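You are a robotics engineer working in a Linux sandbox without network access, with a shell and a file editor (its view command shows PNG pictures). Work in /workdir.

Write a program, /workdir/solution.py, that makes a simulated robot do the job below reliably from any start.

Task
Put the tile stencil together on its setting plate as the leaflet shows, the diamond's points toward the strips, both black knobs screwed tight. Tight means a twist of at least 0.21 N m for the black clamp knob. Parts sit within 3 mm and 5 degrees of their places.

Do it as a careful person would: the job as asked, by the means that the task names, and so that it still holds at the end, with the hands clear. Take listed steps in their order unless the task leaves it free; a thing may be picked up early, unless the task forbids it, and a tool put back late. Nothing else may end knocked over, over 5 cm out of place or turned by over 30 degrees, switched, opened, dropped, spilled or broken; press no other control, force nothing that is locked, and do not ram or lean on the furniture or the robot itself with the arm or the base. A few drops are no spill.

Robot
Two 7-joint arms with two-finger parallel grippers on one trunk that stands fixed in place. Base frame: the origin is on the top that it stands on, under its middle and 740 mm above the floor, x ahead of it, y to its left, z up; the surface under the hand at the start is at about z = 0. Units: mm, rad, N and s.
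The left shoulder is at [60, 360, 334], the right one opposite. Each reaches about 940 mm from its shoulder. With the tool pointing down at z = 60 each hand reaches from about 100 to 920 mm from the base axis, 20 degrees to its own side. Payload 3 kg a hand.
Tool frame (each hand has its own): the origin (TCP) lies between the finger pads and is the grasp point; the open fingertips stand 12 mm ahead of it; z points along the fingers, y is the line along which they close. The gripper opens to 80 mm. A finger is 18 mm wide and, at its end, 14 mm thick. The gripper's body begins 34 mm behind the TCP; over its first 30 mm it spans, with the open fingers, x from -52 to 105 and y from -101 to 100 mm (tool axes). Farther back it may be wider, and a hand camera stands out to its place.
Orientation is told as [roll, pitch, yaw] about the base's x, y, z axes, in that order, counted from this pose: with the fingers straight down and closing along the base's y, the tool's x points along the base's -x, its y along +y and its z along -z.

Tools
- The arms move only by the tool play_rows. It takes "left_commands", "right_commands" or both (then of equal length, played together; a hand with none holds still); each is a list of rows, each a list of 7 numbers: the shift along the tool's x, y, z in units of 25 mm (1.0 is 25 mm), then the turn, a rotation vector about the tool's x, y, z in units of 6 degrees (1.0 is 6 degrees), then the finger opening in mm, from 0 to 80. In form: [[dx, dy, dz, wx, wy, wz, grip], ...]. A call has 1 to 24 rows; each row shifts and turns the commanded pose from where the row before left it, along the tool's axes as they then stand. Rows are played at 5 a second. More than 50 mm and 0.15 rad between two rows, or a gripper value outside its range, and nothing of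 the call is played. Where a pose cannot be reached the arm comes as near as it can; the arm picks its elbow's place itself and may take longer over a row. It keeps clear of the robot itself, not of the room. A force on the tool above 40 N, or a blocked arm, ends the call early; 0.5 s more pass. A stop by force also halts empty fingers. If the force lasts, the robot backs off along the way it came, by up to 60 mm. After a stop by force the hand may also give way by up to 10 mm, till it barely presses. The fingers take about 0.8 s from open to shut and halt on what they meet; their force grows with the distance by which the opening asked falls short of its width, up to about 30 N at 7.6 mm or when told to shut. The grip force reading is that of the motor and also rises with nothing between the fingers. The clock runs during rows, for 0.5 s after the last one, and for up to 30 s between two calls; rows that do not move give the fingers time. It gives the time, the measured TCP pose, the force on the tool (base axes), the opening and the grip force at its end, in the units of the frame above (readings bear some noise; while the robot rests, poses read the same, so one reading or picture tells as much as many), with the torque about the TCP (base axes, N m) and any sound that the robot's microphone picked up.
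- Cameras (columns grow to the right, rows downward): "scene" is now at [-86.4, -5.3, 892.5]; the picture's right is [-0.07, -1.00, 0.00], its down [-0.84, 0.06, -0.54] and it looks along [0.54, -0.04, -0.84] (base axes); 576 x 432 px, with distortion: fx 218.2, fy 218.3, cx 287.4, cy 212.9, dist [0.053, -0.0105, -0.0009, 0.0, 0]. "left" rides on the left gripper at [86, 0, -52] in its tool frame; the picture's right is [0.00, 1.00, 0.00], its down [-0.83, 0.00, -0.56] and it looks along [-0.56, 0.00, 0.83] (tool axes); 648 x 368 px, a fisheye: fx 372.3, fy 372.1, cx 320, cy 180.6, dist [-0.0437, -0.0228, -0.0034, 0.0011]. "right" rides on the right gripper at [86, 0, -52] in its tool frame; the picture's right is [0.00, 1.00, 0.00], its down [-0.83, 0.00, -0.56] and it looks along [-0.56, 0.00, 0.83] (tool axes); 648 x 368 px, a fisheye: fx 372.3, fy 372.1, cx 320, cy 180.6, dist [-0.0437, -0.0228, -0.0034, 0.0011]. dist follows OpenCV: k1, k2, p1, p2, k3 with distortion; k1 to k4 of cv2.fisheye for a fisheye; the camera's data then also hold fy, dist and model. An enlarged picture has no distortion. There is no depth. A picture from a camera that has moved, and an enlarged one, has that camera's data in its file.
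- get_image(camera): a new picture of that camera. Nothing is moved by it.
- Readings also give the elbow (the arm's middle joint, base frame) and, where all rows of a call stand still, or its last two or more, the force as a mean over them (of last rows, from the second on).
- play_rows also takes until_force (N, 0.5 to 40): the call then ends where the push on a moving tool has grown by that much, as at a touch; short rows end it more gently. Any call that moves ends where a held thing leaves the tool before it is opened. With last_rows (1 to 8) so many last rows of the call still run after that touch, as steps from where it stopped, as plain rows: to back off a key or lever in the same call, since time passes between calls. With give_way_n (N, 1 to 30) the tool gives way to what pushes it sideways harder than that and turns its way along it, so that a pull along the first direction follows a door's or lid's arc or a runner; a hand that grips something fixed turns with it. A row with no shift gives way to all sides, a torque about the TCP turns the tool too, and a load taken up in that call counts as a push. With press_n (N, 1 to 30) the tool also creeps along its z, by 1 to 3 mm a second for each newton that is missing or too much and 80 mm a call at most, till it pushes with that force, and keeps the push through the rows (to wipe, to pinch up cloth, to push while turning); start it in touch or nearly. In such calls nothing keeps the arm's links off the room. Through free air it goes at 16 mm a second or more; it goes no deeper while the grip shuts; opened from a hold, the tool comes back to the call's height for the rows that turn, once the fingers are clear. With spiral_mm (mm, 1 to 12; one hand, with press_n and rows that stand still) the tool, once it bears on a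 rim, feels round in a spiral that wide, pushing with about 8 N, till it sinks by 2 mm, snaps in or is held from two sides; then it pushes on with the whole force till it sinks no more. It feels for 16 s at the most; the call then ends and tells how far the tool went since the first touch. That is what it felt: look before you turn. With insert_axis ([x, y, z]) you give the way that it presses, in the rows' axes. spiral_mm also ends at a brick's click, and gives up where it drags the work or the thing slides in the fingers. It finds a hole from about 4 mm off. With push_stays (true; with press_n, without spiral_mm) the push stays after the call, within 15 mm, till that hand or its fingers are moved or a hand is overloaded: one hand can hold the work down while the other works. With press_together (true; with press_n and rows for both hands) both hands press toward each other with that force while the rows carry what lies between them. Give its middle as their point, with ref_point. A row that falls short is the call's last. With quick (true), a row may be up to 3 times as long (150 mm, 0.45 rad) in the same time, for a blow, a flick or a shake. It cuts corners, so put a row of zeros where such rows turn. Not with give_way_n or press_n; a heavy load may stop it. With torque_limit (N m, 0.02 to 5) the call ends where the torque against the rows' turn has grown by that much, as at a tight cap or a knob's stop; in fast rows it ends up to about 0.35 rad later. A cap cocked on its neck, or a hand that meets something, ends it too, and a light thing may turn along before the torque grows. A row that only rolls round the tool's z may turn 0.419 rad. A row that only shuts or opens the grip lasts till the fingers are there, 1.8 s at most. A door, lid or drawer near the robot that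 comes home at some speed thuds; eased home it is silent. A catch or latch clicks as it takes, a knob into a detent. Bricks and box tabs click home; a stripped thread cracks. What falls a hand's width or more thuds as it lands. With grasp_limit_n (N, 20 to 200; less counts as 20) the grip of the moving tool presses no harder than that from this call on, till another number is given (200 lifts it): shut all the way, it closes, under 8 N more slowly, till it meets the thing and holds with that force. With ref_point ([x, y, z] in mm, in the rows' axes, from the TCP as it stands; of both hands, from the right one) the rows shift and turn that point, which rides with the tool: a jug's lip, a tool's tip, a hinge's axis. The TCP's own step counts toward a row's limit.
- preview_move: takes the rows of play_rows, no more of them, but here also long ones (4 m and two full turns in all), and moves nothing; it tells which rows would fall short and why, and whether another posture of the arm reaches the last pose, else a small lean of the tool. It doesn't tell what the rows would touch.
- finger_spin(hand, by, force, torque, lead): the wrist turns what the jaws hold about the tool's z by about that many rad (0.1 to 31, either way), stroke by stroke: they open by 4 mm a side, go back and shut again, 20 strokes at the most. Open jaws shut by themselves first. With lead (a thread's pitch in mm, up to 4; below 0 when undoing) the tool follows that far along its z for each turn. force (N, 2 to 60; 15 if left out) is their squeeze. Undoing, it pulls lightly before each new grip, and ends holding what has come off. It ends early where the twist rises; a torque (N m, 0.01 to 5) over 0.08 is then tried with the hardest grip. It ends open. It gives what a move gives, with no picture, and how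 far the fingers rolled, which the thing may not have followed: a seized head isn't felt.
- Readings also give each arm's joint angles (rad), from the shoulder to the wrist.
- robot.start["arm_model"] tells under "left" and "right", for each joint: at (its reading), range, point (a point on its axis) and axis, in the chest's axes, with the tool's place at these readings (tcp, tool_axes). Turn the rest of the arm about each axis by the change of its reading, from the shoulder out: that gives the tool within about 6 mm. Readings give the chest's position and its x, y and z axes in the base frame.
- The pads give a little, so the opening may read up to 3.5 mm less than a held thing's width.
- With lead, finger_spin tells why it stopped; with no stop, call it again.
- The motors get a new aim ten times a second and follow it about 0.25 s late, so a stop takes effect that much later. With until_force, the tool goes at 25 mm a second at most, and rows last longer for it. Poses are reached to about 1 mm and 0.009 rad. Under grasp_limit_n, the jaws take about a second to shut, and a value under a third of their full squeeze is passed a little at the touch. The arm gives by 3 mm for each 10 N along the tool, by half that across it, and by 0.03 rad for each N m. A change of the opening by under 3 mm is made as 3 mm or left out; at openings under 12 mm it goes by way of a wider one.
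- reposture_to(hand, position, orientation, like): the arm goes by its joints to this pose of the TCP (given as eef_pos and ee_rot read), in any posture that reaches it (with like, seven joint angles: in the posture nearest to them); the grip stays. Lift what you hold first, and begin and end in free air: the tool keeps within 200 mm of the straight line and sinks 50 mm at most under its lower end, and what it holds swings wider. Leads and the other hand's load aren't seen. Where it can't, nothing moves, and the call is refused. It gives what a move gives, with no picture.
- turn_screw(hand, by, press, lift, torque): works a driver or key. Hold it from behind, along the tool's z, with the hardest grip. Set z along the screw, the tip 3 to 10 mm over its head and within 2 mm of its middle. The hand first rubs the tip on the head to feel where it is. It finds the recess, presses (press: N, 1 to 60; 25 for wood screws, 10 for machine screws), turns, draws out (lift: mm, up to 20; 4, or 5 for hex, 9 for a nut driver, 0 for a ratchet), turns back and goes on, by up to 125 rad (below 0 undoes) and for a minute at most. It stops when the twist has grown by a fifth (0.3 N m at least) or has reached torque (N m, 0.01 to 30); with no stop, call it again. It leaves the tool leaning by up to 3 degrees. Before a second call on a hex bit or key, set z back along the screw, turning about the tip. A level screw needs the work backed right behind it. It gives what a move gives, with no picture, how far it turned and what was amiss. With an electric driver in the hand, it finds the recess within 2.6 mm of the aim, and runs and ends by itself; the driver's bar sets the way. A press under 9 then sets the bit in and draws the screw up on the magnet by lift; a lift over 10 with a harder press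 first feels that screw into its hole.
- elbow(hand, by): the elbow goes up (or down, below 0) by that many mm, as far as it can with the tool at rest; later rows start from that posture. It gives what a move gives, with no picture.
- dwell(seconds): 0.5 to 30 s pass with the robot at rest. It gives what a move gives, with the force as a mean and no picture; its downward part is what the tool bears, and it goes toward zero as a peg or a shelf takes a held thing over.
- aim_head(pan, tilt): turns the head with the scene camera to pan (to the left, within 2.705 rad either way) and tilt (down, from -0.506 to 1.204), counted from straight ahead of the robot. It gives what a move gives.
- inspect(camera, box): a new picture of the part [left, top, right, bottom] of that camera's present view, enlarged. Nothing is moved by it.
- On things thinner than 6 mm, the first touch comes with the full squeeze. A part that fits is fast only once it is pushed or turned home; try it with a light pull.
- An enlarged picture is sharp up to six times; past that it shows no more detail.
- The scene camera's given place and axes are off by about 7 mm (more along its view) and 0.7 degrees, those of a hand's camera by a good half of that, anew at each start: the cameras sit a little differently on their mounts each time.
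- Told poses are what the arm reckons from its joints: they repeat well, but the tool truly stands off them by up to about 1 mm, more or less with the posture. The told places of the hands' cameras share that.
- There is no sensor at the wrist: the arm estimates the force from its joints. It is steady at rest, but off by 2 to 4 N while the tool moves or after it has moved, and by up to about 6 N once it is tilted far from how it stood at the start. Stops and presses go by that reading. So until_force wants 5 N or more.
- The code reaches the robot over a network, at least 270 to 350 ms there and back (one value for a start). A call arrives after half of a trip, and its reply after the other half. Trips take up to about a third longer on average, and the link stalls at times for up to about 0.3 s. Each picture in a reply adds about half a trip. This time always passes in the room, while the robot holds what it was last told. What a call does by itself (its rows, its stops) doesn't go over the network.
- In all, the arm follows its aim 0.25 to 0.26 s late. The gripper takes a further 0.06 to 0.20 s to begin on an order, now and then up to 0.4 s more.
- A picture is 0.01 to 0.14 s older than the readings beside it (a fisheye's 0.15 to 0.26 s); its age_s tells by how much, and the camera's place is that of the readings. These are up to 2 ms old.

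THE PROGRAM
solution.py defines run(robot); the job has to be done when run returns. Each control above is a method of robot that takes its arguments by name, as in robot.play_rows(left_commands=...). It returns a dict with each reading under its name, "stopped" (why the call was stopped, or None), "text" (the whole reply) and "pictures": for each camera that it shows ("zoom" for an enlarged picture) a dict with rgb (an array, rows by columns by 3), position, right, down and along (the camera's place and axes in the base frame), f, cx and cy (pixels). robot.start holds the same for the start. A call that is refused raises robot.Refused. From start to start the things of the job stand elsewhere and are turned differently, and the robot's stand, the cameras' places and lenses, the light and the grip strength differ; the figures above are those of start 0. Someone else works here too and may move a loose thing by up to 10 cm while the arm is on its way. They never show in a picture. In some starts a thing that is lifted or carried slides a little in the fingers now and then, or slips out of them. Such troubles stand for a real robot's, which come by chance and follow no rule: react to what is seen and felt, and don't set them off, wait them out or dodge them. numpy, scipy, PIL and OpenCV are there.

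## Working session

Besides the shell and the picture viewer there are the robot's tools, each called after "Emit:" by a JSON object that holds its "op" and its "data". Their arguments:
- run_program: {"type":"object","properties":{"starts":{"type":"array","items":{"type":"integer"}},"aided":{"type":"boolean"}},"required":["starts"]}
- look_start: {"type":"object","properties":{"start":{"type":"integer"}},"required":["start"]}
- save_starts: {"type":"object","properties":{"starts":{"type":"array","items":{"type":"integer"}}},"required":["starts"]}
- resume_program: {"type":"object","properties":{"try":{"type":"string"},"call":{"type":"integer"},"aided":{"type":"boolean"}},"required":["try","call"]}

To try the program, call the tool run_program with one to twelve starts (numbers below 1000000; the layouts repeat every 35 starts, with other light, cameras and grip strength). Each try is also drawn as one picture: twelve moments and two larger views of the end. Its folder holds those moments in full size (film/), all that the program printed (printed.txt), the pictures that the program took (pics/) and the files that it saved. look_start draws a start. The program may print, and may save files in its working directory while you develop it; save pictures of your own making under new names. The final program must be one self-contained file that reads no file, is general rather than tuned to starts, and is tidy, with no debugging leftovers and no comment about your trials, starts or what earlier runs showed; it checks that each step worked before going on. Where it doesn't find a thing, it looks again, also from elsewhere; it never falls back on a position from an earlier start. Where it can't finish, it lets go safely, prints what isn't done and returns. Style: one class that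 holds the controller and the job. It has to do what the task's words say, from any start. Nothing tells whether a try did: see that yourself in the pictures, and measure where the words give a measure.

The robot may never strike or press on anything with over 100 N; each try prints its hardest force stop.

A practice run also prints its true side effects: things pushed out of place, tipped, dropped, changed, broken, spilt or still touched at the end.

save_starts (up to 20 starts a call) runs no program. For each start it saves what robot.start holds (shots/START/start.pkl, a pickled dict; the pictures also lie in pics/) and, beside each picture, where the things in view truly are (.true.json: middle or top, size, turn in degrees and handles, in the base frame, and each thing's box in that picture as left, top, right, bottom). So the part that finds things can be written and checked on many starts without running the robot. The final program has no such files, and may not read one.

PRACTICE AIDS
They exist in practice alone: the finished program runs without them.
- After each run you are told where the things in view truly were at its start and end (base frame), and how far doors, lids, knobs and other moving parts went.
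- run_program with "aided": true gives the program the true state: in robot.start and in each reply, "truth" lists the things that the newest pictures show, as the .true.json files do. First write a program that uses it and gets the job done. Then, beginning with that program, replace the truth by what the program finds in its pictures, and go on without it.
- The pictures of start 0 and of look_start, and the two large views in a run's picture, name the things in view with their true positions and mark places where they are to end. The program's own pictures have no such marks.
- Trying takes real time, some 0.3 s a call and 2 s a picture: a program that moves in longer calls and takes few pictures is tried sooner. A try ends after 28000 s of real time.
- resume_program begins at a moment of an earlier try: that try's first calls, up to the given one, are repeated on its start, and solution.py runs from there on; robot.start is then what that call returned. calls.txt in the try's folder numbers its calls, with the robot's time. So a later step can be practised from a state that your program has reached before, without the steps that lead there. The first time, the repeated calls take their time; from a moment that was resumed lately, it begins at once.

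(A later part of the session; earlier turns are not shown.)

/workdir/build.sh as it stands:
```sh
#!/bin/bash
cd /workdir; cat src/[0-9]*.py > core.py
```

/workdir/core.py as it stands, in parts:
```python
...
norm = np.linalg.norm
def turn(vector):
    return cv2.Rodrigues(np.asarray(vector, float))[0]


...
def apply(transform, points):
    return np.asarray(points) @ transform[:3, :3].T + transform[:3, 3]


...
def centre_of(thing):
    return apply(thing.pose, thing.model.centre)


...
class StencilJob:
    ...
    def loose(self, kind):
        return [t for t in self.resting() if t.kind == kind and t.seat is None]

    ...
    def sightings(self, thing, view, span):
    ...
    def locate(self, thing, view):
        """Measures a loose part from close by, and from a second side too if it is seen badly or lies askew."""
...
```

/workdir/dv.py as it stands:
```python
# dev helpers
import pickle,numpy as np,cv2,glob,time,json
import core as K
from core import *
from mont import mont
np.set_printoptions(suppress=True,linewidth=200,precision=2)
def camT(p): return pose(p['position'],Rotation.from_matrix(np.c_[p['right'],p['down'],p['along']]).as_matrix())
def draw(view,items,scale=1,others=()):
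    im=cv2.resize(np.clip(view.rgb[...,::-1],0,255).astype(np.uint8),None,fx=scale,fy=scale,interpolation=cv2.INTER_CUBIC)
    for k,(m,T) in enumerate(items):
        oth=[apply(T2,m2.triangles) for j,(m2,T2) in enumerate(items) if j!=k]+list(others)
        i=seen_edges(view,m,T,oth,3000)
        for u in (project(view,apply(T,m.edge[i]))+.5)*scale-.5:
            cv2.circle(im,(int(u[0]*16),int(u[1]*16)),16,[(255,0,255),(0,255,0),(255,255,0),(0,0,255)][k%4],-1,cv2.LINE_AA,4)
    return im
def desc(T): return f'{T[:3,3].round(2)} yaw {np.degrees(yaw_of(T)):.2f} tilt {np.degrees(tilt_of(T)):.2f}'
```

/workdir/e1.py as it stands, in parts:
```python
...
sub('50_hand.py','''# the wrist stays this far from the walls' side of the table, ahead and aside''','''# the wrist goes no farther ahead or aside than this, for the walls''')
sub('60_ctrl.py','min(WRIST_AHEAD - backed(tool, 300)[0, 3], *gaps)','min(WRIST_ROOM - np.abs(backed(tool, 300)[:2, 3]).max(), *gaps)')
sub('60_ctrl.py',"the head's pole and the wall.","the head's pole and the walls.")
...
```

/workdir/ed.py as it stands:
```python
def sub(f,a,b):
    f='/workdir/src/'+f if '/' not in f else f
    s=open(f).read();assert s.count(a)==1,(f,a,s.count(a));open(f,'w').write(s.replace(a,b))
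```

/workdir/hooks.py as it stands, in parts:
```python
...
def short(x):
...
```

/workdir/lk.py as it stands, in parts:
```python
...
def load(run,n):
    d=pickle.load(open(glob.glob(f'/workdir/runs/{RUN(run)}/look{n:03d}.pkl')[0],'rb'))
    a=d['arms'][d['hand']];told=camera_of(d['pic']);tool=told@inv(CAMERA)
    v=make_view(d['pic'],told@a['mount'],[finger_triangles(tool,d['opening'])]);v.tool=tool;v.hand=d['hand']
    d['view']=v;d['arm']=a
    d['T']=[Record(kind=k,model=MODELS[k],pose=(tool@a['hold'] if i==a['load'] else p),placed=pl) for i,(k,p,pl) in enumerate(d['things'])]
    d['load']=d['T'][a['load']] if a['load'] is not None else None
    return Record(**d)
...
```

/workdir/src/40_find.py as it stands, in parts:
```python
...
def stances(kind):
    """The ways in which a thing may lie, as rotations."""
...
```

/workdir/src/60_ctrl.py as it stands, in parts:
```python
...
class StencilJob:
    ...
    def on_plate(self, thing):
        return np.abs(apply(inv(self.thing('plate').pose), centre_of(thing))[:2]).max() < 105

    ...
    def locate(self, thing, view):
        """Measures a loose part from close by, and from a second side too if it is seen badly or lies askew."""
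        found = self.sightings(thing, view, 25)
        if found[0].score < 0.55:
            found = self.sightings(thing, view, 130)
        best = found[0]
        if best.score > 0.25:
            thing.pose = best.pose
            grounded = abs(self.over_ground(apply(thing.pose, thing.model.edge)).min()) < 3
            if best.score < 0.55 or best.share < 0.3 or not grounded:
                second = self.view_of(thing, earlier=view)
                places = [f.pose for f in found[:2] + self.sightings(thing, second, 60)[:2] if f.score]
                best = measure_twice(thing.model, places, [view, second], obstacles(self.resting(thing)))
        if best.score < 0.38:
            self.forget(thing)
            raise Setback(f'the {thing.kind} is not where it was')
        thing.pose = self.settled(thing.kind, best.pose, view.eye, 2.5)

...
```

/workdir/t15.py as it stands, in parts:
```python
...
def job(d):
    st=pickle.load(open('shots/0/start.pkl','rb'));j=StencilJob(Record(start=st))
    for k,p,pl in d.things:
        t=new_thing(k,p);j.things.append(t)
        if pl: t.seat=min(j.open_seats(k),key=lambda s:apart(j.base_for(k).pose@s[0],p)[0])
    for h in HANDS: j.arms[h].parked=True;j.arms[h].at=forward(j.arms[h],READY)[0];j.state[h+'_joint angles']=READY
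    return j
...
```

```bash
cd /workdir && cat ev.sh lg.sh; W=200 ./ev.sh 20:53 | head -70; echo; W=200 ./ev.sh 20:56 | tail -30
```

```text
#!/bin/bash
# ev.sh run:start  = events only
r=$(printf "%03d_start%s" ${1%:*} ${1#*:})
grep -E "PROVOKED|held thing left|= hand_over|drag_clear [a-z]* ?[a-z]*\(|search [a-z]|RAISED|= locate.*(err [3-9]|err [1-9][0-9]| t[1-9][0-9]+$)|measure_twice|passed its limit|Traceback|Error|feel_round|press_home [lr]|tighten [lr]|REFUSED" /workdir/runs/$r/log.txt | grep -Ev "(travel|insert|install|line_up|examine|measure_hold) RAISED.*(left the tool)|(insert|install|line_up|examine|take) RAISED.*(seen in|not where)|install RAISED.*(no way|missed|met some|not go in|through)" | awk -v a=${2:-0} -v b=${3:-99999} '$1+0>=a && $1+0<=b' | sed -E 's/ +/ /g; s/brass strip/B/g; s/copper strip/C/g; s/RAISED Setback//; s/; the commanded.*//; s/\[[0-9.]+s\]//; s/play_rows stopped in//; s/(\.[0-9])([,) ])/\2/g' | cut -c1-${W:-110}
#!/bin/bash
# lg.sh run:start t0 t1 [exclude-regex]
r=$(printf "%03d_start%s" ${1%:*} ${1#*:})
awk -v a=$2 -v b=$3 '$1+0>=a && $1+0<=b' /workdir/runs/$r/log.txt | grep -Ev "${4:-zzzz}" | sed -E 's/ +/ /g; s/ -> None//; s/\[[0-9]+\.\.[^]]*\]//; s/\[\([^]]*\)\]//; s/brass strip/B/g; s/copper strip/C/g; s/measure_hold (left|right)/mh/; s/measure_base [a-z]*\([^)]*\)/mb/; s/(look (left|right) -> view[0-9]+ call [0-9]+).*q/\1 q/' | cut -c1-${W:-170}
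 159 ## PROVOKED slip frame (426,-194,55 y-19 t0)
 258 ## PROVOKED slip B (384,33,63 y-88 t0)
 262 put_down ('the right arm did not get through: the held thing left the tool')
 274 measure_twice score 0.33 (375,44,39 y87 t140)
 274 locate ('the B is not where it was')
 318 measure_twice score 0.35 (358,52,14 y85 t37)
 318 locate ('the B is not where it was')
 362 measure_twice score 0.31 (360,50,16 y86 t35)
 362 locate ('the B is not where it was')
 362 search B
 402 = locate -> None B(370,45,31 y82 t179) TRUE err 26 y-89 t12 
 417 = locate -> None B(402,40,12 y-79 t0) TRUE err 26 y-89 t12 
 432 measure_twice score 0.34 (373,55,36 y90 t138)
 432 locate ('the B is not where it was')
 477 measure_twice score 0.33 (359,50,15 y86 t35)
 477 locate ('the B is not where it was')
 477 search B
 515 = locate -> None B(372,43,34 y82 t179) TRUE err 23 y-89 t12 
 515 drag_clear B(372,43,34 y82 t179) [(0,-24,0 y0 t0),(0,-24,0 y180 t0)]
 563 measure_twice score 0.71 (363,-7,42 y-73 t98)
 578 measure_twice score 0.69 (363,-7,42 y-73 t98)
 622 = hand_over -> left 
1020 ## PROVOKED slip handle (521,315,61 y18 t4)
1299 ## PROVOKED slip knob (261,-232,68 y166 t1)

 212 ## PROVOKED slip B (329,50,43 y-90 t0)
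 227 measure_twice score 0.62 (329,50,17 y89 t0)
 238 measure_twice score 0.66 (328,49,18 y89 t0)
 325 ## PROVOKED slip C (353,74,60 y-0 t0)
 340 measure_twice score 0.74 (353,74,17 y179 t0)
 351 measure_twice score 0.75 (352,74,18 y179 t0)
 545 ## PROVOKED slip ring (250,-45,60 y-120 t0)
 616 ## PROVOKED slip diamond (333,-88,60 y44 t0)
 989 ## PROVOKED slip knob (199,-248,121 y-134 t14)
 993 put_down ('the left arm did not get through: the held thing left the tool')
1021 = locate -> None knob(198,-257,25 y-96 t90) TRUE err 3 y-6 t90 
1036 approach ('the left arm did not get through: None')
1039 survey ('the left arm did not get through: None')
1062 travel ('the left arm did not get through: None')
1062 examine ('the left arm did not get through: None')
```

```bash
cd /workdir && W=210 ./lg.sh 20:56 1019 1110 | head -50; ./lg.sh 20:53 255 420 'travel|sightings' | head -50
```

```text
1021.2 travel left (183.5,-229.9,93.2 y75.1 t146.6) -> True 
1021.2 look left -> view105 call 496 q[-1.44 -0.57 2.71 2.3 -0.52 -0.31 0.19] F[0.0, 0.0, -0.6] 
1021.2 locate knob(198.5,-259.0,25.6 y83.7 t89.8) view105
1021.2 sightings knob(198.5,-259.0,25.6 y83.7 t89.8) view105 25 ->  score 0.80 (198.9,-258.1,25.3 y-7.5 t90.2) sh0.72 
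1021.2 = locate knob(198.8,-257.1,25.8 y-96.4 t90.2) TRUE err 3.6 y-6 t90 
1021.2 = examine -> knob(198.8,-257.1,25.8 y-96.4 t90.2) [8.9s]
1021.2 approach knob(198.8,-257.1,25.8 y-96.4 t90.2) 
1021.2 # 497 preview left hand would fall short: row 9, 10, 11 (row 9: joint 3 at its end (1 is at the shoulder); short by 26.0 mm and 0.0 rad; another posture of the arm reaches the last pos
1021.2 travel left (188.8,-244.0,68.5 y75.1 t146.9)  -> False 
1021.2 # 498 preview left hand would fall short: row 8 (row 8: joint 3, 6, 7 at its end (1 is at the shoulder); short by 4.0 mm and 0.07 rad; another posture of the arm reaches the last pose)
1021.2 travel left (200.2,-245.3,70.0 y83.6 t150.2)  -> False 
1021.2 # 499 preview left hand would fall short: row 9, 10, 11 (row 9: joint 3 at its end (1 is at the shoulder); short by 25.0 mm and 0.0 rad; another posture of the arm reaches the last pos
1021.2 travel left (188.2,-244.2,70.5 y75.1 t146.9)  -> False 
1021.2 # 500 preview left hand would fall short: row 9, 10, 11 (row 9: joint 3 at its end (1 is at the shoulder); short by 29.0 mm and 0.0 rad; another posture of the arm reaches the last pos
1021.2 travel left (189.0,-240.5,69.3 y75.1 t146.9)  -> False 
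1021.2 # 501 preview left hand would fall short: row 8 (row 8: joint 3, 6, 7 at its end (1 is at the shoulder); short by 3.0 mm and 0.07 rad; another posture of the arm reaches the last pose)
1021.2 travel left (200.1,-245.5,72.1 y83.6 t150.2)  -> False 
1036.9 approach RAISED Setback('the left arm did not get through: None')
1036.9 install RAISED Setback('the left arm did not get through: None')
1036.9 survey 
1039.4 survey RAISED Setback('the left arm did not get through: None')
1039.4 install knob 
1039.4 examine knob 
1039.4 # 504 preview left hand would fall short: row 1, 2, 3, 4, 5, 6, 7, 8, 9, 10, 11, 12, 13, 14, 15, 16, 17, 18, 19, 20, 21, 22, 23 (row 1: the arm would meet the robot's body; short by 30
1039.4 travel left (201.8,-230.5,96.0 y-96.4 t150.2) -> False 
1039.4 travel left (194.8,-252.9,121.3 y102.4 t180.0) -> False 
1039.4 travel left (205.5,-254.9,121.3 y56.6 t180.0) -> False 
1039.4 travel left (186.0,-259.2,121.3 y148.2 t180.0) -> False 
1039.4 travel left (211.5,-263.9,121.3 y10.7 t180.0) -> False 
1039.4 travel left (184.3,-269.9,121.3 y-165.9 t180.0) -> False 
1039.4 travel left (190.8,-278.6,121.3 y-120.1 t180.0) -> False 
1039.4 travel left (201.3,-280.0,121.3 y-75.2 t180.0) -> False 
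1039.4 travel left (188.9,-226.0,113.0 y102.4 t162.8) -> False 
1039.4 # 505 preview left hand would fall short: row 1, 2, 3, 4, 5, 6, 7, 8, 9, 10, 11, 12, 13, 14, 15, 16, 17, 18, 20, 21, 22, 23 (row 1: the arm would meet the robot's body; short by 36.0 m
1039.4 travel left (220.7,-231.9,113.0 y56.6 t162.8) -> False 
1039.4 travel left (162.5,-244.7,113.0 y148.2 t162.8) -> False 
1039.4 # 506 preview left hand would fall short: row 6, 7, 8, 9, 10, 11, 12, 13, 14, 15, 16, 17, 18, 19, 20, 21, 22, 23 (row 6: the arm would meet the robot's body; short by 18.0 mm and 0.07 
1039.4 travel left (238.6,-258.8,113.0 y10.7 t162.8) -> False 
1039.4 travel left (157.5,-276.6,113.0 y-165.9 t162.8) -> False 
1039.4 travel left (177.0,-302.5,113.0 y-120.1 t162.8) -> False 
1039.4 travel left (208.4,-306.7,113.0 y-75.2 t162.8) -> False 
1039.4 travel left (205.0,-299.4,116.3 y102.4 t151.4) -> False 
1039.4 travel left (179.3,-294.6,116.3 y56.6 t151.4) -> False 
1039.4 travel left (226.4,-284.2,116.3 y148.2 t151.4) -> False 
1039.4 travel left (164.7,-272.8,116.3 y10.7 t151.4) -> False 
1039.4 travel left (230.4,-258.3,116.3 y-165.9 t151.4) -> False 
1039.4 # 507 preview left hand would fall short: row 1, 2, 3, 4, 5, 6, 7, 8, 9, 10, 11, 12, 13, 14, 15, 16, 17, 18, 19, 20, 21, 22, 23 (row 1: the arm would meet the robot's body; short by 28
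1039.4 travel left (214.6,-237.4,116.3 y-120.1 t151.4) -> False 
1039.4 travel left (189.2,-234.0,116.3 y-75.2 t151.4) -> False 
1039.4 # 508 preview left hand would fall short: row 1, 2, 3, 4, 5, 6, 7, 8, 9, 10, 11, 12, 13, 14, 15, 16, 17, 18, 19, 20, 21, 22, 23 (row 1: the arm would meet the robot's body; short by 30
 258.4 ## PROVOKED slip B (384.0,33.1,63.7 y-88.9 t0.4)
 262.0 put_down RAISED Setback('the right arm did not get through: the held thing left the tool')
 262.0 install RAISED Setback('the right arm did not get through: the held thing left the tool')
 263.4 set_grip right 0.00 -> 0.00 
 265.2 install B 
 267.9 look right -> view34 call 152 q[ 0.61 0.07 0.27 2.46 -0.04 0.62 0.02] F[-0.9, -1.0, -0.2] 
 267.9 locate B(383.3,33.4,40.3 y-89.1 t0.4) view34
 274.0 look right -> view35 call 155 q[ 0.48 0.27 0.34 2.29 -0.15 0.61 -1.55] F[-1.4, -1.0, -0.1] 
 274.0 measure_twice score 0.33 (375.6,44.9,39.4 y87.7 t140.6)
 274.0 locate RAISED Setback('the B is not where it was')
 274.0 survey 
 290.0 take_stock view board(353.2,49.8,0.0 y-0.0 t0.0); plate(353.4,80.8,12.3 y-26.7 t0.1); leaflet(538.7,50.1,1.5 y-0.3 t1.0); frame(353.5,81.0,18.6 y63.1 t0.1); B(332.
 290.0 examine B 
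 312.4 look right -> view36 call 168 q[ 0.5 0.3 0.24 2.21 -0.12 0.65 -0.87] F[-0.8, -1.6, -0.6] 
 312.4 locate B(396.2,38.5,12.1 y-83.1 t0.1) view36
 318.4 look right -> view37 call 171 q[ 0.83 0.16 0.13 2.45 -0.05 0.53 0.88] F[-0.5, -1.1, 0.6] 
 318.4 measure_twice score 0.35 (358.3,52.2,14.2 y85.8 t37.0)
 318.4 locate RAISED Setback('the B is not where it was')
 318.4 examine RAISED Setback('the B is not where it was')
 318.4 install RAISED Setback('the B is not where it was')
 318.4 survey 
 333.4 take_stock view board(353.2,49.8,0.0 y-0.0 t0.0); plate(353.4,80.8,12.3 y-26.7 t0.1); leaflet(538.7,50.1,1.5 y-0.3 t1.0); frame(353.5,81.0,18.6 y63.1 t0.1); B(332.
 333.4 install B 
 333.4 examine B 
 356.3 look right -> view38 call 184 q[ 0.5 0.29 0.24 2.21 -0.1 0.65 -0.89] F[-0.2, -2.1, 0.1] 
 356.3 locate B(396.1,38.5,12.2 y-83.1 t0.1) view38
 362.4 look right -> view39 call 187 q[ 0.84 0.18 0.13 2.44 -0.04 0.53 0.87] F[0.5, -1.6, -1.2] 
 362.4 measure_twice score 0.31 (360.3,50.8,16.1 y86.0 t35.6)
 362.4 locate RAISED Setback('the B is not where it was')
 362.4 examine RAISED Setback('the B is not where it was')
 362.4 install RAISED Setback('the B is not where it was')
 362.4 install B 
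 362.4 search B
 362.4 survey 
 379.4 take_stock view board(353.2,49.8,0.0 y-0.0 t0.0); plate(353.4,80.8,12.3 y-26.7 t0.1); leaflet(538.7,50.1,1.5 y-0.3 t1.0); frame(353.5,81.0,18.6 y63.1 t0.1); B(332.
 379.4 examine B 
 402.4 look right -> view40 call 200 q[ 0.5 0.29 0.23 2.21 -0.12 0.64 -0.87] F[-0.8, -1.2, 0.3] 
 402.4 locate B(396.3,38.5,12.0 y-83.1 t0.1) view40
 402.4 = locate B(370.1,45.4,31.7 y82.4 t179.7) TRUE err 26.8 y-89 t12 [1.4s]
 417.9 look right -> view41 call 203 q[ 0.82 0.16 0.14 2.44 -0.04 0.55 0.87] F[1.6, -0.7, -0.7] 
 417.9 locate B(370.1,45.4,31.7 y82.4 t179.7) view41
 417.9 = locate B(402.0,40.8,12.1 y-79.3 t0.2) TRUE err 26.4 y-89 t12 [2.4s]
```

```bash
cd /workdir && python3 lk.py 20:53 a 2 1.0 34 35 36 37 && W=150 ./lg.sh 20:56 975 1021 'preview' | head -40; W=150 ./lg.sh 20:56 1040 1150 'preview|> False' | head -30
```

```text
 978.5 travel left (181.3,-239.3,62.9 y3.0 t165.0)  -> True 
 978.5 = approach -> plan[left knob(168.0,-240.1,0.1 y-117.0 t0.1) tool(169.6,-239.9,19.4 y3.0 t165.0) grasp(-0.8,1.3,19.3 y120.0 t165.0)] [5.5s]
 978.5 take plan[left knob(168.0,-240.1,0.1 y-117.0 t0.1) tool(169.6,-239.9,19.4 y3.0 t165.0) grasp(-0.8,1.3,19.3 y120.0 t165.0)]
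 982.2 feel left (169.6,-239.9,19.4 y3.0 t165.0) -> 1.24 at(169.6,-239.9,19.4 y3.0 t165.0) F[-0.5, -0.4, -0.2] 
 984.0 set_grip left 0.00 -> 25.40 
 986.4 look left -> view103 call 483 q[-1.21 -0.76 2.48 1.87 0.94 0.93 -2.38] F[-1.1, 0.1, -1.8] 
 986.4 mh view103 hold(3.0,-0.3,18.9 y119.1 t164.8) world(176.8,-238.7,48.0 y-117.2 t0.3) n1 met 0.73 col 0.96 sh 0.66 
 986.4 insert left 
 986.4 = insert -> False 
 986.4 put_down left
 989.6 ## PROVOKED slip knob (199.9,-248.1,121.3 y-134.6 t14.0)
 993.6 travel RAISED Setback('the left arm did not get through: the held thing left the tool')
 993.6 put_down RAISED Setback('the left arm did not get through: the held thing left the tool')
 993.6 install RAISED Setback('the left arm did not get through: the held thing left the tool')
 993.6 install knob 
 993.6 travel left (197.1,-232.8,118.7 y103.0 t180.0) -> False 
1003.4 travel left (207.7,-234.7,118.7 y57.2 t180.0) -> True 
1003.4 look left -> view104 call 492 q[-1.36 -0.55 2.67 1.97 0.38 0.72 -1.06] F[-0.5, 0.8, -1.3] 
1003.4 locate knob(200.5,-248.7,13.9 y-134.5 t14.0) view104
1003.4 sightings knob(200.5,-248.7,13.9 y-134.5 t14.0) view104 25 ->  score 0.76 (198.6,-258.8,25.8 y-6.4 t89.8) sh0.71 
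1003.4 = locate knob(198.5,-259.0,25.6 y83.7 t89.8) TRUE err 1.8 y-6 t90 
1003.4 examine knob 
1062.0 travel RAISED Setback('the left arm did not get through: None')
1062.0 examine RAISED Setback('the left arm did not get through: None')
1062.0 install RAISED Setback('the left arm did not get through: None')
1062.0 install knob 
1062.0 examine knob 
1091.7 travel right (225.6,-247.6,116.3 y-145.8 t151.4) -> True 
1091.7 look right -> view106 call 520 q[ 0.45 -0.28 0.17 3.01 0.07 0.91 -0.06] F[0.7, -0.3, -0.1] 
1091.7 locate knob(198.8,-257.1,25.8 y-96.4 t90.2) view106
1091.7 sightings knob(198.8,-257.1,25.8 y-96.4 t90.2) view106 25 ->  score 0.61 (199.8,-259.9,24.2 y-19.0 t90.5) sh0.73 
1091.7 = locate knob(199.7,-260.0,25.7 y-96.6 t90.5) TRUE err 1.0 y-6 t90 
1091.7 = examine -> knob(199.7,-260.0,25.7 y-96.6 t90.5) [11.1s]
1091.7 approach knob(199.7,-260.0,25.7 y-96.6 t90.5) 
1103.8 travel right (202.3,-237.9,62.0 y-96.6 t135.5)  -> True 
1103.8 = approach -> plan[right knob(199.7,-260.0,25.7 y-96.6 t90.5) tool(198.6,-269.2,29.9 y-96.6 t135.5) grasp(4.2,0.0,9.3 y0.0 t45.0)] [8.1s]
1103.8 take plan[right knob(199.7,-260.0,25.7 y-96.6 t90.5) tool(198.6,-269.2,29.9 y-96.6 t135.5) grasp(4.2,0.0,9.3 y0.0 t45.0)]
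1107.5 feel right (198.6,-269.2,29.9 y-96.6 t135.5) -> 0.56 at(198.6,-269.2,29.9 y-96.6 t135.5) F[-0.9, -1.3, 0.7] 
1109.3 set_grip right 0.00 -> 25.40 
1111.7 look right -> view107 call 527 q[ 0.57 0.07 0.36 2.92 -0.47 0.93 -0.07] F[1.2, -1.1, -0.2] 
1111.7 mh view107 hold(-8.9,0.0,-3.3 y0.0 t45.4) world(202.2,-235.7,65.4 y-74.7 t90.1) n1 met 0.66 col 0.97 sh 0.55 
1111.7 insert right 
1111.7 put_down right
1114.9 travel right (353.6,-227.2,54.9 y-90.1 t135.4)  -> True 
1114.9 # 530 play_rows stopped in row 8 (right hand): the force on the tool changed by as much as was asked; the commanded pose now l | 
1117.4 feel right (353.6,-227.2,24.9 y-90.1 t135.4) 6.00 -> 5.23 at(354.0,-226.8,30.1 y-89.9 t135.5) F[0.4, -0.7, 3.2] 
1119.0 set_grip right 38.40 -> 38.60 
1120.8 install knob 
1120.8 examine knob 
1139.4 travel right (354.1,-272.3,96.2 y-89.9 t149.9) -> True 
1139.4 look right -> view108 call 535 q[-0.07 -0.08 0.27 2.92 1.27 0.56 -2.57] F[5.0, 0.5, -0.6] 
1139.4 locate knob(354.0,-218.2,26.2 y-89.9 t90.1) view108
```

View /workdir/v/a.png

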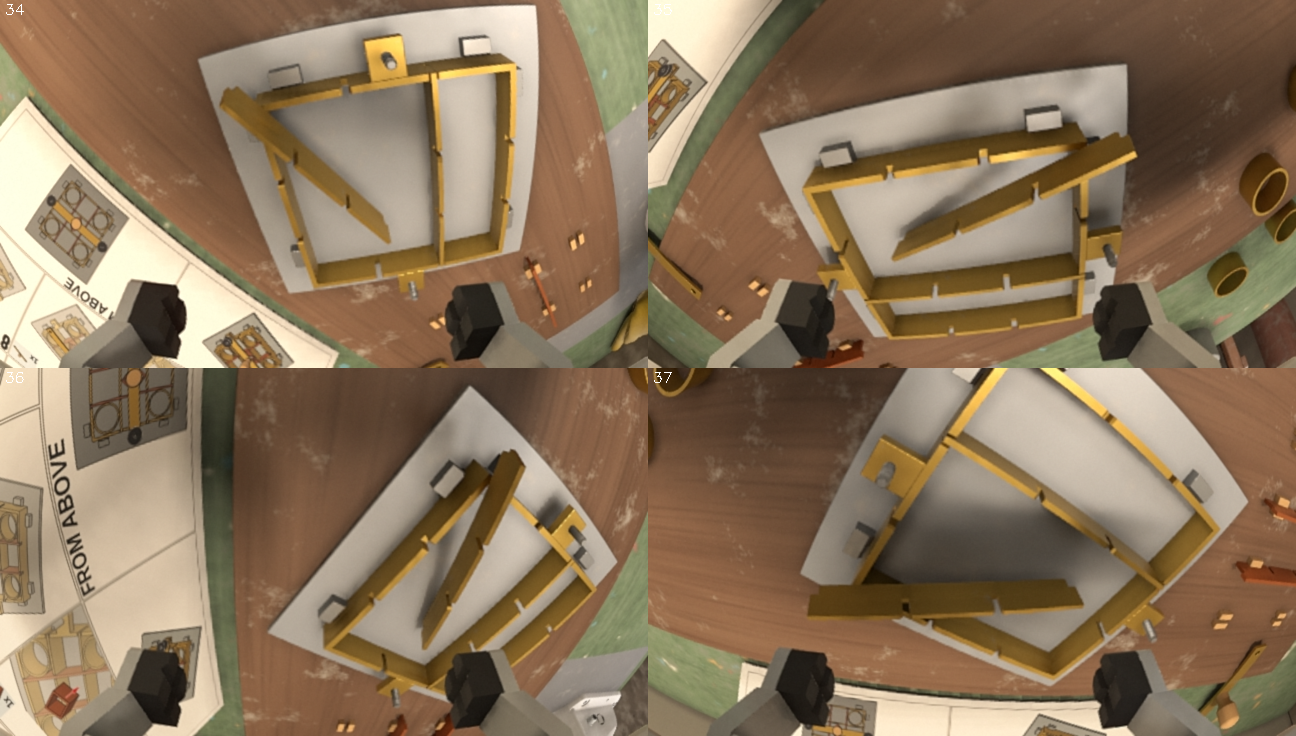

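```bash
cd /workdir && cat src/30_vision.py src/40_find.py; cat t15.py
```

```text
# ---------------------------------------------------------------- pictures

def make_view(picture, camera, blockers=()):
    """A picture with the pose of its camera and the triangles that block its sight."""
    rgb = picture['rgb'].astype(np.float32)
    corner = 1.0 if picture.get('model') == 'fisheye' else 0.5
    return Record(rgb=cv2.GaussianBlur(rgb, (0, 0), 0.7), camera=camera, eye=camera[:3, 3],
                  focal=np.array([picture['f'], picture.get('fy', picture['f'])]),
                  middle=np.array([picture['cx'], picture['cy']]) - corner, size=np.array(rgb.shape[1::-1]),
                  lens=picture.get('model'), dist=picture.get('dist'), blockers=list(blockers), colours=None)


def camera_of(picture):
    axes = np.c_[picture['right'], picture['down'], picture['along']]
    return pose(picture['position'], Rotation.from_matrix(axes).as_matrix())


def stitched(pictures):
    """Joins enlarged pictures of one camera at rest, evening out their exposure."""
    focal = np.mean([p['f'] for p in pictures])
    spans = [(np.array([(0, 0), p['rgb'].shape[1::-1]]) - (p['cx'], p['cy'])) * focal / p['f'] for p in pictures]
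    low, high = np.min(spans, (0, 1)), np.max(spans, (0, 1))
    size = tuple((high - low).astype(int))
    total = np.zeros((*size[::-1], 4), np.float32)
    for picture, span in zip(pictures, spans):
        scale = focal / picture['f']
        warp = np.c_[np.eye(2) * scale, span[0] - low + (scale - 1) / 2]
        layer = np.dstack([picture['rgb'], np.ones(picture['rgb'].shape[:2])]).astype(np.float32)
        layer = cv2.warpAffine(layer, warp, size)
        shared = (layer[..., 3] > 0.99) & (total[..., 3] > 0.99)
        if shared.any():
            layer[..., :3] *= np.median((total[shared, :3] / total[shared, 3:] + 1) / (layer[shared, :3] + 1), 0)
        total += layer
    return dict(pictures[0], rgb=total[..., :3] / np.maximum(total[..., 3:], 1e-3), f=focal, cx=-low[0], cy=-low[1])


def project(view, points):
    local = (points - view.eye) @ view.camera[:3, :3]
    plane = local[..., :2] / np.maximum(local[..., 2:], 1.0)
    if view.lens == 'fisheye':
        radius = np.maximum(norm(plane, axis=-1, keepdims=True), 1e-9)
        angle = np.arctan(radius)
        plane = plane * angle * np.polyval([*view.dist[::-1], 1], np.minimum(angle, 1.2) ** 2) / radius
    elif view.lens:
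        squared = np.minimum((plane ** 2).sum(-1, keepdims=True), 4.0)
        plane = plane * np.polyval([view.dist[1], view.dist[0], 1], squared)
    return plane * view.focal + view.middle


def in_picture(view, pixels, margin=3):
    return ((pixels > margin) & (pixels < view.size - 1 - margin)).all(-1)


def sample(image, pixels):
    """Image values at a two-dimensional array of pixel places."""
    return cv2.remap(image, pixels.astype(np.float32), None, cv2.INTER_LINEAR, borderMode=cv2.BORDER_REPLICATE)


def hidden(eye, points, triangles):
    """Which of the points lie behind one of the triangles, seen from the eye."""
    rays = (points - eye).astype(np.float32)
    if not len(rays):
        return np.zeros(0, bool)
    a, b, c = (triangles - eye).astype(np.float32).transpose(1, 0, 2)
    normal = np.cross(b - a, c - a)
    front = (normal * a).sum(1) < 0
    a, b, c, normal = a[front], b[front], c[front], normal[front]
    rays *= 1 - 0.5 / norm(rays, axis=1, keepdims=True)
    hit = rays @ normal.T < (normal * a).sum(1)
    for first, second in ((a, b), (b, c), (c, a)):
        hit &= rays @ np.cross(first, second).T <= 0
    return hit.any(1)


def thinned(items, most):
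    return items[np.linspace(0, len(items) - 1, min(most, len(items))).astype(int)]


def seen_edges(view, model, place, others, most=600):
    """The indices of the model's edge samples that the view shows."""
    points = apply(place, model.edge)
    facing = np.einsum('nkd,nd->nk', model.flanks, (view.eye - points) @ place[:3, :3]) > 0
    keep = np.where(model.sharp, facing.any(1), facing[:, 0] != facing[:, 1])
    chosen = thinned(np.flatnonzero(keep & in_picture(view, project(view, points))), most)
    triangles = np.concatenate([apply(place, model.triangles), *others, *view.blockers])
    return chosen[~hidden(view.eye, points[chosen], triangles)]


def edge_matches(view, model, place, others, reach):
    """For each visible edge sample, the picture's strongest edges within reach (mm) across it."""
    chosen = seen_edges(view, model, place, others)
    if len(chosen) < 8:
        return None
    points = apply(place, model.edge[chosen])
    pixels = project(view, points)
    along = unit(project(view, points + 0.1 * model.tangent[chosen] @ place[:3, :3].T) - pixels)
    across = along[:, ::-1] * (1, -1)
    scale = view.focal[0] / norm(points - view.eye, axis=1)
    half = int(np.clip(2 * reach * np.median(scale), 8, 120))
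    line = pixels[:, None] + across[:, None] * (np.arange(-half - 2, half + 3) / 2)[None, :, None]
    profile = sum(sample(view.rgb, line + along[:, None] * shift) for shift in (-1.5, 0, 1.5)) / 3
    slope = norm(profile[:, 4:] - profile[:, :-4], axis=2)
    left, peak, right = slope[:, :-2], slope[:, 1:-1], slope[:, 2:]
    contrast = peak / (25 + profile[:, 3:-3].mean(2))
    strength = np.where((peak > left) & (peak >= right), contrast ** 2 / (contrast ** 2 + 0.15 ** 2), 0)
    strength *= np.minimum(1, 3 * peak / (peak.max(1, keepdims=True) + 1e-6))
    shift = (np.arange(1 - half, half) + (left - right) / np.minimum(2 * (left + right - 2 * peak), -1e-6)) / 2
    best = np.argsort(-strength, axis=1)[:, :4]
    return Record(view=view, local=model.edge[chosen], across=across, scale=scale,
                  target=(pixels * across).sum(1)[:, None] + np.take_along_axis(shift, best, 1),
                  strength=np.take_along_axis(strength, best, 1))


def fit(model, place, views, others, reach, sigma, prior=None):
    """Moves a model until its edges lie on those of the pictures.

    sigma tells how far it may stand off the prior pose: six spreads in base axes, or their
    covariance. The result holds the pose and the share of edges that were met.
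    """
    prior = place if prior is None else prior
    stiffness = inv(sigma if np.ndim(sigma) == 2 else np.diag(np.square(sigma)))
    result = Record(pose=place, met=0.0, count=0, information=np.zeros((6, 6)))
    for widths in (reach * np.geomspace(0.6, 0.2, 6), reach * np.geomspace(0.25, 0.03, 7)):
        matches = [m for m in (edge_matches(v, model, place, others, 2 * widths[0]) for v in views) if m]
        if not matches:
            return result
        for width in widths:
            centre = apply(place, model.centre)
            information, pull, met = np.zeros((6, 6)), np.zeros(6), []
            for m in matches:
                points = apply(place, m.local)
                spots = (project(m.view, points + 0.1 * np.eye(4, 3, -1)[:, None]) * m.across).sum(2)
                slope = (spots[1:] - spots[0]).T / 0.1
                jacobian = np.c_[slope, np.cross(points - centre, slope)]
                miss = m.target - spots[0][:, None]
                spread = np.hypot(width * m.scale, 0.6)
                weight = m.strength * np.exp(-0.5 * (miss / spread[:, None]) ** 2)
                weight /= (0.2 + weight.sum(1, keepdims=True)) * 9 * spread[:, None] ** 2
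                information += jacobian.T @ (jacobian * weight.sum(1)[:, None])
                pull += jacobian.T @ (weight * miss).sum(1)
                met.append((m.strength * np.exp(-0.5 * (miss / np.hypot(0.2 * m.scale, 0.6)[:, None]) ** 2)).max(1))
            step = np.linalg.solve(information + stiffness, pull + stiffness @ offset(place, prior, model.centre))
            place = nudged(place, step, centre)
        met = np.concatenate(met)
        result = Record(pose=place, met=met.mean(), count=len(met), information=information)
    return result


# ---------------------------------------------------------------- finding things

def ramp(values, zero, one):
    return np.clip((values - zero) / (one - zero), 0, 1)


def colours_of(view):
    """How much each pixel looks like each material, from 0 to 1."""
    if view.colours is None:
        chroma = -np.diff(np.log(view.rgb + 4), axis=2)
        light = view.rgb.mean(2)
        spots = project(view, np.mgrid[100:520:6, -500:600:6, 6:7].reshape(3, -1).T)
        column, row = spots[in_picture(view, spots)].astype(int).T
        tint = chroma[row, column]
        wood = (np.abs(tint - 0.3) < 0.13).all(1) & (np.abs(tint[:, 0] - tint[:, 1]) < 0.1)
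        cast, usual = 0, np.median(light)
        if wood.sum() > max(20, 0.1 * len(wood)):
            cast, usual = np.median(tint[wood], 0) - 0.3, np.median(light[row, column][wood])
        red, yellow = (chroma - cast).transpose(2, 0, 1)
        grey = ramp(yellow - red, 0.2, 0.11) * ramp(red, 0.22, 0.14)
        view.colours = {
            'brass': ramp(yellow, 0.41, 0.55) * ramp(red - 0.3 * yellow, 0.33, 0.26),
            'copper': ramp(yellow, 0.25, 0.36) * ramp(red - 0.3 * yellow, 0.25, 0.33),
            'board': ramp(np.hypot(red - 0.29, yellow - 0.29), 0.22, 0.13),
            'black': np.maximum(grey * ramp(light, 1.6 * usual, 1.2 * usual),
                                ramp(light, 0.55 * usual, 0.35 * usual) * ramp(yellow, 0.5, 0.35)),
            'white': ramp(yellow - red, 0.2, 0.11) * ramp(red, 0.26, 0.19) * ramp(light, usual, 1.4 * usual)}
    return view.colours


def stances(kind):
    """The ways in which a thing may lie, as rotations."""
    def ways(tilt, spins, span, step):
        return [turn(Z * np.radians(yaw)) @ turn(X * np.radians(tilt)) @ turn(Z * np.radians(spin))
                for yaw in np.arange(-span / 2, span / 2, step) for spin in spins]

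    if kind == 'ring':
        return [np.eye(3)] + ways(22, [0], 360, 45) + ways(90, [0], 180, 15)
    if kind == 'diamond':
        return ways(0, [0], 90, 10) + ways(25, range(0, 90, 15), 360, 45) + ways(90, [0], 180, 10)
    if kind == 'knob':
        return [np.eye(3), turn(X * np.pi)] + [r for tilt in (25, 58, 90, 150) for r in ways(tilt, [0], 360, 30)]
    if kind in ('board', 'leaflet'):
        return ways(0, [0], 40, 2)
    if kind == 'plate':
        return ways(0, [0], 90, 3)
    return ways(0, [0], 180, 3) + ([] if kind == 'frame' else ways(90, [0], 360, 3))


def silhouette(triangles, eye, level, corner, pixel, shape):
    """The shadow that triangles throw from the eye onto a level grid."""
    facing = np.cross(triangles[:, 1] - triangles[:, 0], triangles[:, 2] - triangles[:, 0])
    rays = triangles[((eye - triangles[:, 0]) * facing).sum(1) > 0] - eye
    spots = eye[:2] + rays[..., :2] * (level - eye[2]) / np.minimum(rays[..., 2:], -1)
    image = np.zeros(shape, np.uint8)
    for triangle in np.clip((spots - corner) / pixel * 16, -1e6, 1e6).astype(np.int32):
        cv2.fillConvexPoly(image, triangle, 1, shift=4)
    return image


def colour_match(view, model, place, others):
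    """How well the visible surface of a model has its colours, and how much of it is visible."""
    points = apply(place, model.skin)
    facing = (unit(view.eye - points) * (model.skin_normal @ place[:3, :3].T)).sum(1)
    chosen = thinned(np.flatnonzero(facing > 0), 400)
    whole = facing[chosen].sum()
    chosen = chosen[in_picture(view, project(view, points[chosen]))]
    own = apply(place, model.triangles)
    chosen = chosen[~hidden(view.eye, points[chosen], np.concatenate([own, *others, *view.blockers]))]
    total = 0.0
    for colour in set(model.skin_colour[chosen]):
        part = chosen[model.skin_colour[chosen] == colour]
        total += sample(colours_of(view)[colour], project(view, points[part])[None])[0] @ facing[part]
    return total / (facing[chosen].sum() + 1e-6), facing[chosen].sum() / whole


def measure(model, place, view, others, reach, sigma, enough=0.25):
    """A coarse and a fine fit, scored by edges and colour, and by whether enough of the model is in sight."""
    result = fit(model, place, [view], others, reach, sigma)
    result = fit(model, result.pose, [view], others, reach / 2, sigma, place)
    result.colour, result.share = colour_match(view, model, result.pose, others)
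    result.score = result.met * min(1.0, 1.25 * result.colour) * min(1.0, result.share / enough)
    return result


def new_thing(kind, place):
    return Record(kind=kind, model=MODELS[kind], pose=place, seat=None, tight=False)


def centre_of(thing):
    return apply(thing.pose, thing.model.centre)


def obstacles(things):
    """The triangles of those things that can hide a part."""
    return [apply(thing.pose, thing.model.triangles) for thing in things if thing.kind != 'board']


def propose(kind, view, known, middle, span, floors):
    """Rough poses of a kind of thing that cover patches of its colour, the best first."""
    model = MODELS[kind]
    paint = np.max([image for name, image in colours_of(view).items() if np.mean(model.skin_colour == name) > 0.15], 0)
    pixel, level = np.clip(model.radius / 45, 0.8, 4.0), floors[0] + model.centre[2]
    half = int((1.2 * model.radius + 20) / pixel)
    reach = np.broadcast_to(span, 2) + half * pixel
    corner = middle[:2] - reach
    grid = np.meshgrid(*(np.arange(low, low + 2 * size, pixel) for low, size in zip(corner, reach)))
    pixels = project(view, np.dstack([*grid, np.full_like(grid[0], level)]))
    field = (1.5 * sample(paint, pixels) - 0.5) * in_picture(view, pixels)
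    cover = obstacles(t for t in known if t.kind != 'plate') + view.blockers
    if cover:
        taken = silhouette(np.concatenate(cover), view.eye, level, corner, pixel, field.shape)
        field *= 1 - cv2.dilate(taken, np.ones((3, 3)))
    patches = cv2.morphologyEx((field > 0.25).astype(np.uint8), cv2.MORPH_CLOSE, np.ones((7, 7)))
    field = np.pad(field.astype(np.float32), half)
    proposals = []
    for left, top, width, height, area in cv2.connectedComponentsWithStats(patches)[2][1:]:
        if np.hypot(width, height) * pixel < 0.8 * model.radius or area < 60:
            continue
        spot = corner + pixel * np.array([left + width / 2, top + height / 2])
        window = field[top:top + height + 2 * half, left:left + width + 2 * half]
        for rotation, floor in itertools.product(stances(kind), floors):
            centre = rotation @ model.centre
            z = floor + centre[2] - (model.corners @ rotation[2]).min()
            ratio = (view.eye[2] - z) / (view.eye[2] - level)
            place = pose(view.eye + ratio * (np.r_[spot, level] - view.eye) - centre, rotation)
            inside = silhouette(apply(place, model.triangles), view.eye, level, spot - half * pixel, pixel,
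                                (2 * half + 1,) * 2)
            band = cv2.dilate(inside, np.ones((7, 7))) - inside
            template = inside / np.float32(inside.sum() + 1) - 0.6 * band / np.float32(band.sum() + 1)
            _, best, _, at = cv2.minMaxLoc(cv2.matchTemplate(window, template.astype(np.float32), cv2.TM_CCORR))
            place[:2, 3] += ratio * (corner + pixel * (np.array([left, top]) + at) - spot)
            if best > 0.2 and (np.abs(apply(place, model.centre) - middle)[:2] < span).all():
                proposals.append((best, place))
    proposals = sorted(proposals, key=lambda p: -p[0])[:50]
    return [place for _, place in sorted(proposals, key=lambda p: -p[0] - colour_match(view, model, p[1], [])[0])]


def leeway(kind, place):
    """How far a thing may stand off a rough pose. An upright strip is taken to be plumb."""
    if kind in ('board', 'leaflet', 'plate'):
        return 20, 20, 8, 0.01, 0.01, 0.5
    if 'strip' in kind and abs(place[2, 2]) > 0.955:
        return covariance(place, (20, 20, 5, 0.003, 0.02, 0.5))
    return 20, 20, 8, 0.3, 0.3, 0.5


def matches(kind, view, known, middle, span, floors=(6.0,), guesses=()):
    """The matches of a kind of thing within span of a place that no known thing accounts for, the best first."""
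    model, others = MODELS[kind], obstacles(known)
    results = [Record(pose=None, score=0.0, share=0.0)]
    for rank, place in enumerate([*guesses, *propose(kind, view, known, np.array(middle, float), span, floors)[:10]]):
        result = measure(model, place, view, others, np.clip(model.radius / 18, 3, 8), leeway(kind, place))
        tilt = tilt_of(result.pose)
        result.score *= 1 + 0.08 * (tilt < 0.07) + 0.1 * (tilt < 0.7) + 0.05 * (rank < len(guesses))
        centre = apply(result.pose, model.centre)
        if all(t.kind != kind or norm(centre_of(t) - centre) > 15 for t in known):
            results.append(result)
    return sorted(results, key=lambda result: -result.score)


def find(*arguments, **options):
    return matches(*arguments, **options)[0]


def measure_twice(model, places, views, others):
    """The pose that fits two views best, starting from rough ones that are tipped in several ways."""
    best = Record(pose=None, score=0.0)
    tips = [np.zeros(3), *(side * tip for side in (1, -1) for tip in (0.25 * Y, 0.35 * X, 0.8 * X, 1.3 * X))]
    for place, tip in itertools.product(places, tips):
        place = nudged(place, np.r_[0, 0, 0, turn(Z * yaw_of(place)) @ tip], apply(place, model.centre))
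        for reach in (10, 4):
            place = fit(model, place, views, others, reach, (15, 15, 15, 0.3, 0.3, 0.3)).pose
        score = np.mean([measure(model, place, view, others, 2, (1, 1, 1, 0.01, 0.01, 0.01)).score for view in views])
        if score > best.score:
            best = Record(pose=place, score=score)
    return best
# replays a logged look: measure_twice on two looks / plans for a part
from lk import *
from hooks import short
def job(d):
    st=pickle.load(open('shots/0/start.pkl','rb'));j=StencilJob(Record(start=st))
    for k,p,pl in d.things:
        t=new_thing(k,p);j.things.append(t)
        if pl: t.seat=min(j.open_seats(k),key=lambda s:apart(j.base_for(k).pose@s[0],p)[0])
    for h in HANDS: j.arms[h].parked=True;j.arms[h].at=forward(j.arms[h],READY)[0];j.state[h+'_joint angles']=READY
    return j
if __name__=='__main__':
    a,b=load('16:36',34),load('16:36',35);j=job(b);th=j.loose('brass strip')[0];t=time.time()
    pl=[f.pose for v in (a.view,b.view) for f in j.sightings(th,v,60)[:2]]
    r=measure_twice(th.model,pl,[a.view,b.view],triangles_in(t for t in j.resting(th) if t.kind!='board'));print(short(r),apply(r.pose,th.model.centre),time.time()-t)
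    for run,kind in (('16:36','copper strip'),('16:39','brass strip'),('15:59','copper strip')):
        n=len(glob.glob(f'runs/{RUN(run)}/look*.pkl'));d=load(run,n);j=job(d)
        th=max(j.loose(kind),key=lambda t:tilt_of(t.pose));th.pose=j.settled(kind,j.sightings(th,d.view,25)[0].pose,d.view.eye,2.5);t=time.time()
        for p in itertools.islice(j.plans([th],j.open_seats(kind)[0]),3): print(short(p),round(time.time()-t,1))
```

```bash
cd /workdir && export OMP_NUM_THREADS=1 OPENBLAS_NUM_THREADS=1; cat lk.py | head -30; cat > t22.py <<'E'
from t15 import *
from hooks import D
import core as K
def trial(run,na,nb,kind,guess=None):
    a,b=load(run,na),load(run,nb);j=job(a)
    tr=[x for x in a.truth if x['name']==kind] if a.truth else []
    th=min(j.loose(kind),key=lambda t:norm(centre_of(t)-apply(a.view.camera,Z*200)))
    j.view_of=lambda *x,**k:(print('   second'),b.view)[1]
    t=time.time();print(run,na,nb,short(th),[short(f) for f in j.sightings(th,a.view,25)[:2]])
    try: j.locate(th,a.view)
    except Setback as e: print('   ',e)
    print('   ->',short(th),centre_of(th).round(1),[(x['centre'],x['yaw'],x['tilt']) for x in tr if norm(x['centre']-centre_of(th))<80],round(time.time()-t,1))
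if __name__=='__main__':
    trial('20:53',34,35,'brass strip');trial('20:53',36,37,'brass strip');trial('20:53',40,41,'brass strip');trial('20:53',41,40,'brass strip')
E
timeout 300 python3 t22.py
```

```text
# view logged looks: python3 lk.py run out cols scale n...
from dv import *
import sys
def RUN(r):
    a,b=str(r).split(':');return f'{int(a):03d}_start{b}'
def load(run,n):
    d=pickle.load(open(glob.glob(f'/workdir/runs/{RUN(run)}/look{n:03d}.pkl')[0],'rb'))
    a=d['arms'][d['hand']];told=camera_of(d['pic']);tool=told@inv(CAMERA)
    v=make_view(d['pic'],told@a['mount'],[finger_triangles(tool,d['opening'])]);v.tool=tool;v.hand=d['hand']
    d['view']=v;d['arm']=a
    d['T']=[Record(kind=k,model=MODELS[k],pose=(tool@a['hold'] if i==a['load'] else p),placed=pl) for i,(k,p,pl) in enumerate(d['things'])]
    d['load']=d['T'][a['load']] if a['load'] is not None else None
    return Record(**d)
if __name__=='__main__':
    run,out,cols,scale=sys.argv[1],sys.argv[2],int(sys.argv[3]),float(sys.argv[4]);ims=[]
    for n in sys.argv[5:]:
        over=n.endswith('o');d=load(run,int(n.rstrip('o')))
        im=draw(d.view,[(t.model,t.pose) for t in d.T if t.kind not in('board','leaflet')] if over else [],scale,d.view.blockers)
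        if not over: im=cv2.resize(d.pic['rgb'][...,::-1],None,fx=scale,fy=scale,interpolation=cv2.INTER_AREA if scale<1 else cv2.INTER_CUBIC)
        cv2.putText(im,n,(4,14),0,.5,(255,255,255),1);ims.append(im)
    while len(ims)%cols: ims.append(ims[0]*0)
    cv2.imwrite(f'v/{out}.png',np.vstack([np.hstack(ims[i:i+cols]) for i in range(0,len(ims),cols)]))
20:53 34 35 brass strip(383.3,33.4,40.3 y-89.1 t0.4) ['score 0.53 (394.8,49.5,8.7 y-84.0 t0.0)', 'score 0.47 (394.2,48.8,32.1 y-84.0 t180.0)']
   second
    the brass strip is not where it was
   -> brass strip(394.7,49.4,8.8 y-84.1 t0.0) [394.7  49.4  19.8] [([384.0, 37.0, 42.0], -89.0, 12), ([332.0, 93.0, 29.0], -117.0, 0)] 5.6
20:53 36 37 brass strip(396.2,38.5,12.1 y-83.1 t0.1) ['score 0.44 (382.8,40.2,27.7 y83.6 t1.3)', 'score 0.41 (385.1,39.7,52.8 y82.4 t179.8)']
   second
    the brass strip is not where it was
   -> brass strip(367.0,42.9,27.3 y83.0 t179.5) [366.9  42.8  16.3] [([384.0, 37.0, 42.0], -89.0, 12), ([332.0, 93.0, 29.0], -117.0, 0)] 5.9
20:53 40 41 brass strip(396.3,38.5,12.0 y-83.1 t0.1) ['score 0.44 (383.6,42.5,28.9 y82.8 t0.2)', 'score 0.44 (384.3,40.0,52.2 y81.8 t179.0)']
   -> brass strip(370.1,45.4,31.7 y82.4 t179.7) [370.1  45.5  20.7] [([384.0, 37.0, 42.0], -89.0, 12), ([332.0, 93.0, 29.0], -117.0, 0)] 2.2
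20:53 41 40 brass strip(370.1,45.4,31.7 y82.4 t179.7) ['score 0.40 (380.9,27.5,37.6 y-80.3 t0.9)', 'score 0.37 (381.8,28.7,56.5 y-81.4 t179.7)']
   -> brass strip(402.0,40.8,12.1 y-79.3 t0.2) [402.1  40.8  23.1] [([384.0, 37.0, 42.0], -89.0, 12)] 3.4
```

```bash
cd /workdir && python3 - <<'E'
from ed import sub
sub('40_find.py','''def stances(kind):
    """The ways in which a thing may lie, as rotations."""
    def ways(tilt, spins, span, step):
        return [turn(Z * np.radians(yaw)) @ turn(X * np.radians(tilt)) @ turn(Z * np.radians(spin))
''','''def stances(kind, propped):
    """The ways in which a thing may lie, as rotations; a strip may be propped up at one end."""
    def ways(tilt, spins, span, step, pitch=0.0):
        return [turn(Z * np.radians(yaw)) @ turn(Y * pitch) @ turn(X * np.radians(tilt)) @ turn(Z * np.radians(spin))
''')
sub('40_find.py','''    return ways(0, [0], 180, 3) + ([] if kind == 'frame' else ways(90, [0], 360, 3))
''','''    if propped and 'strip' in kind:
        return stances(kind, False) + [r for tilt in (0, 90, -90) for r in ways(tilt, [0], 360, 6, 0.2)]
    return ways(0, [0], 180, 3) + ([] if kind == 'frame' else ways(90, [0], 360, 3))
''')
sub('40_find.py',"itertools.product(stances(kind), floors)","itertools.product(stances(kind, len(floors) > 1), floors)")
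sub('40_find.py',"if 'strip' in kind and abs(place[2, 2]) > 0.955:","if 'strip' in kind and abs(place[2, 2]) > 0.955 and abs(place[2, 0]) < 0.1:")
sub('60_ctrl.py',"if best.score < 0.55 or best.share < 0.3 or not grounded:","if best.score < 0.55 or best.share < 0.3 or not grounded or self.on_plate(thing):")
E
./build.sh; export OMP_NUM_THREADS=1 OPENBLAS_NUM_THREADS=1; timeout 300 python3 t22.py
```

```text
20:53 34 35 brass strip(383.3,33.4,40.3 y-89.1 t0.4) ['score 0.65 (383.2,34.2,31.2 y90.6 t11.8)', 'score 0.43 (385.2,38.3,52.5 y92.2 t170.7)']
   second
   -> brass strip(383.2,34.1,31.2 y90.5 t10.8) [383.2  36.1  42. ] [([384.0, 37.0, 42.0], -89.0, 12), ([332.0, 93.0, 29.0], -117.0, 0)] 6.9
20:53 36 37 brass strip(396.2,38.5,12.1 y-83.1 t0.1) ['score 0.80 (383.0,34.4,31.4 y90.5 t12.0)', 'score 0.57 (385.7,37.4,54.1 y88.9 t170.1)']
   second
   -> brass strip(383.0,34.2,31.3 y90.5 t10.8) [383.   36.3  42.2] [([384.0, 37.0, 42.0], -89.0, 12), ([332.0, 93.0, 29.0], -117.0, 0)] 8.0
20:53 40 41 brass strip(396.3,38.5,12.0 y-83.1 t0.1) ['score 0.78 (382.6,35.1,31.2 y90.3 t11.7)', 'score 0.58 (384.4,39.4,52.4 y88.7 t170.7)']
   second
   -> brass strip(382.9,34.4,31.6 y90.5 t10.8) [382.9  36.4  42.4] [([384.0, 37.0, 42.0], -89.0, 12), ([332.0, 93.0, 29.0], -117.0, 0)] 7.8
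20:53 41 40 brass strip(370.1,45.4,31.7 y82.4 t179.7) ['score 0.56 (375.7,31.8,41.4 y88.4 t13.2)', 'score 0.52 (379.2,37.2,59.4 y89.3 t167.6)']
   second
   -> brass strip(382.9,34.4,31.6 y90.5 t10.8) [382.9  36.4  42.4] [([384.0, 37.0, 42.0], -89.0, 12), ([332.0, 93.0, 29.0], -117.0, 0)] 8.8
```

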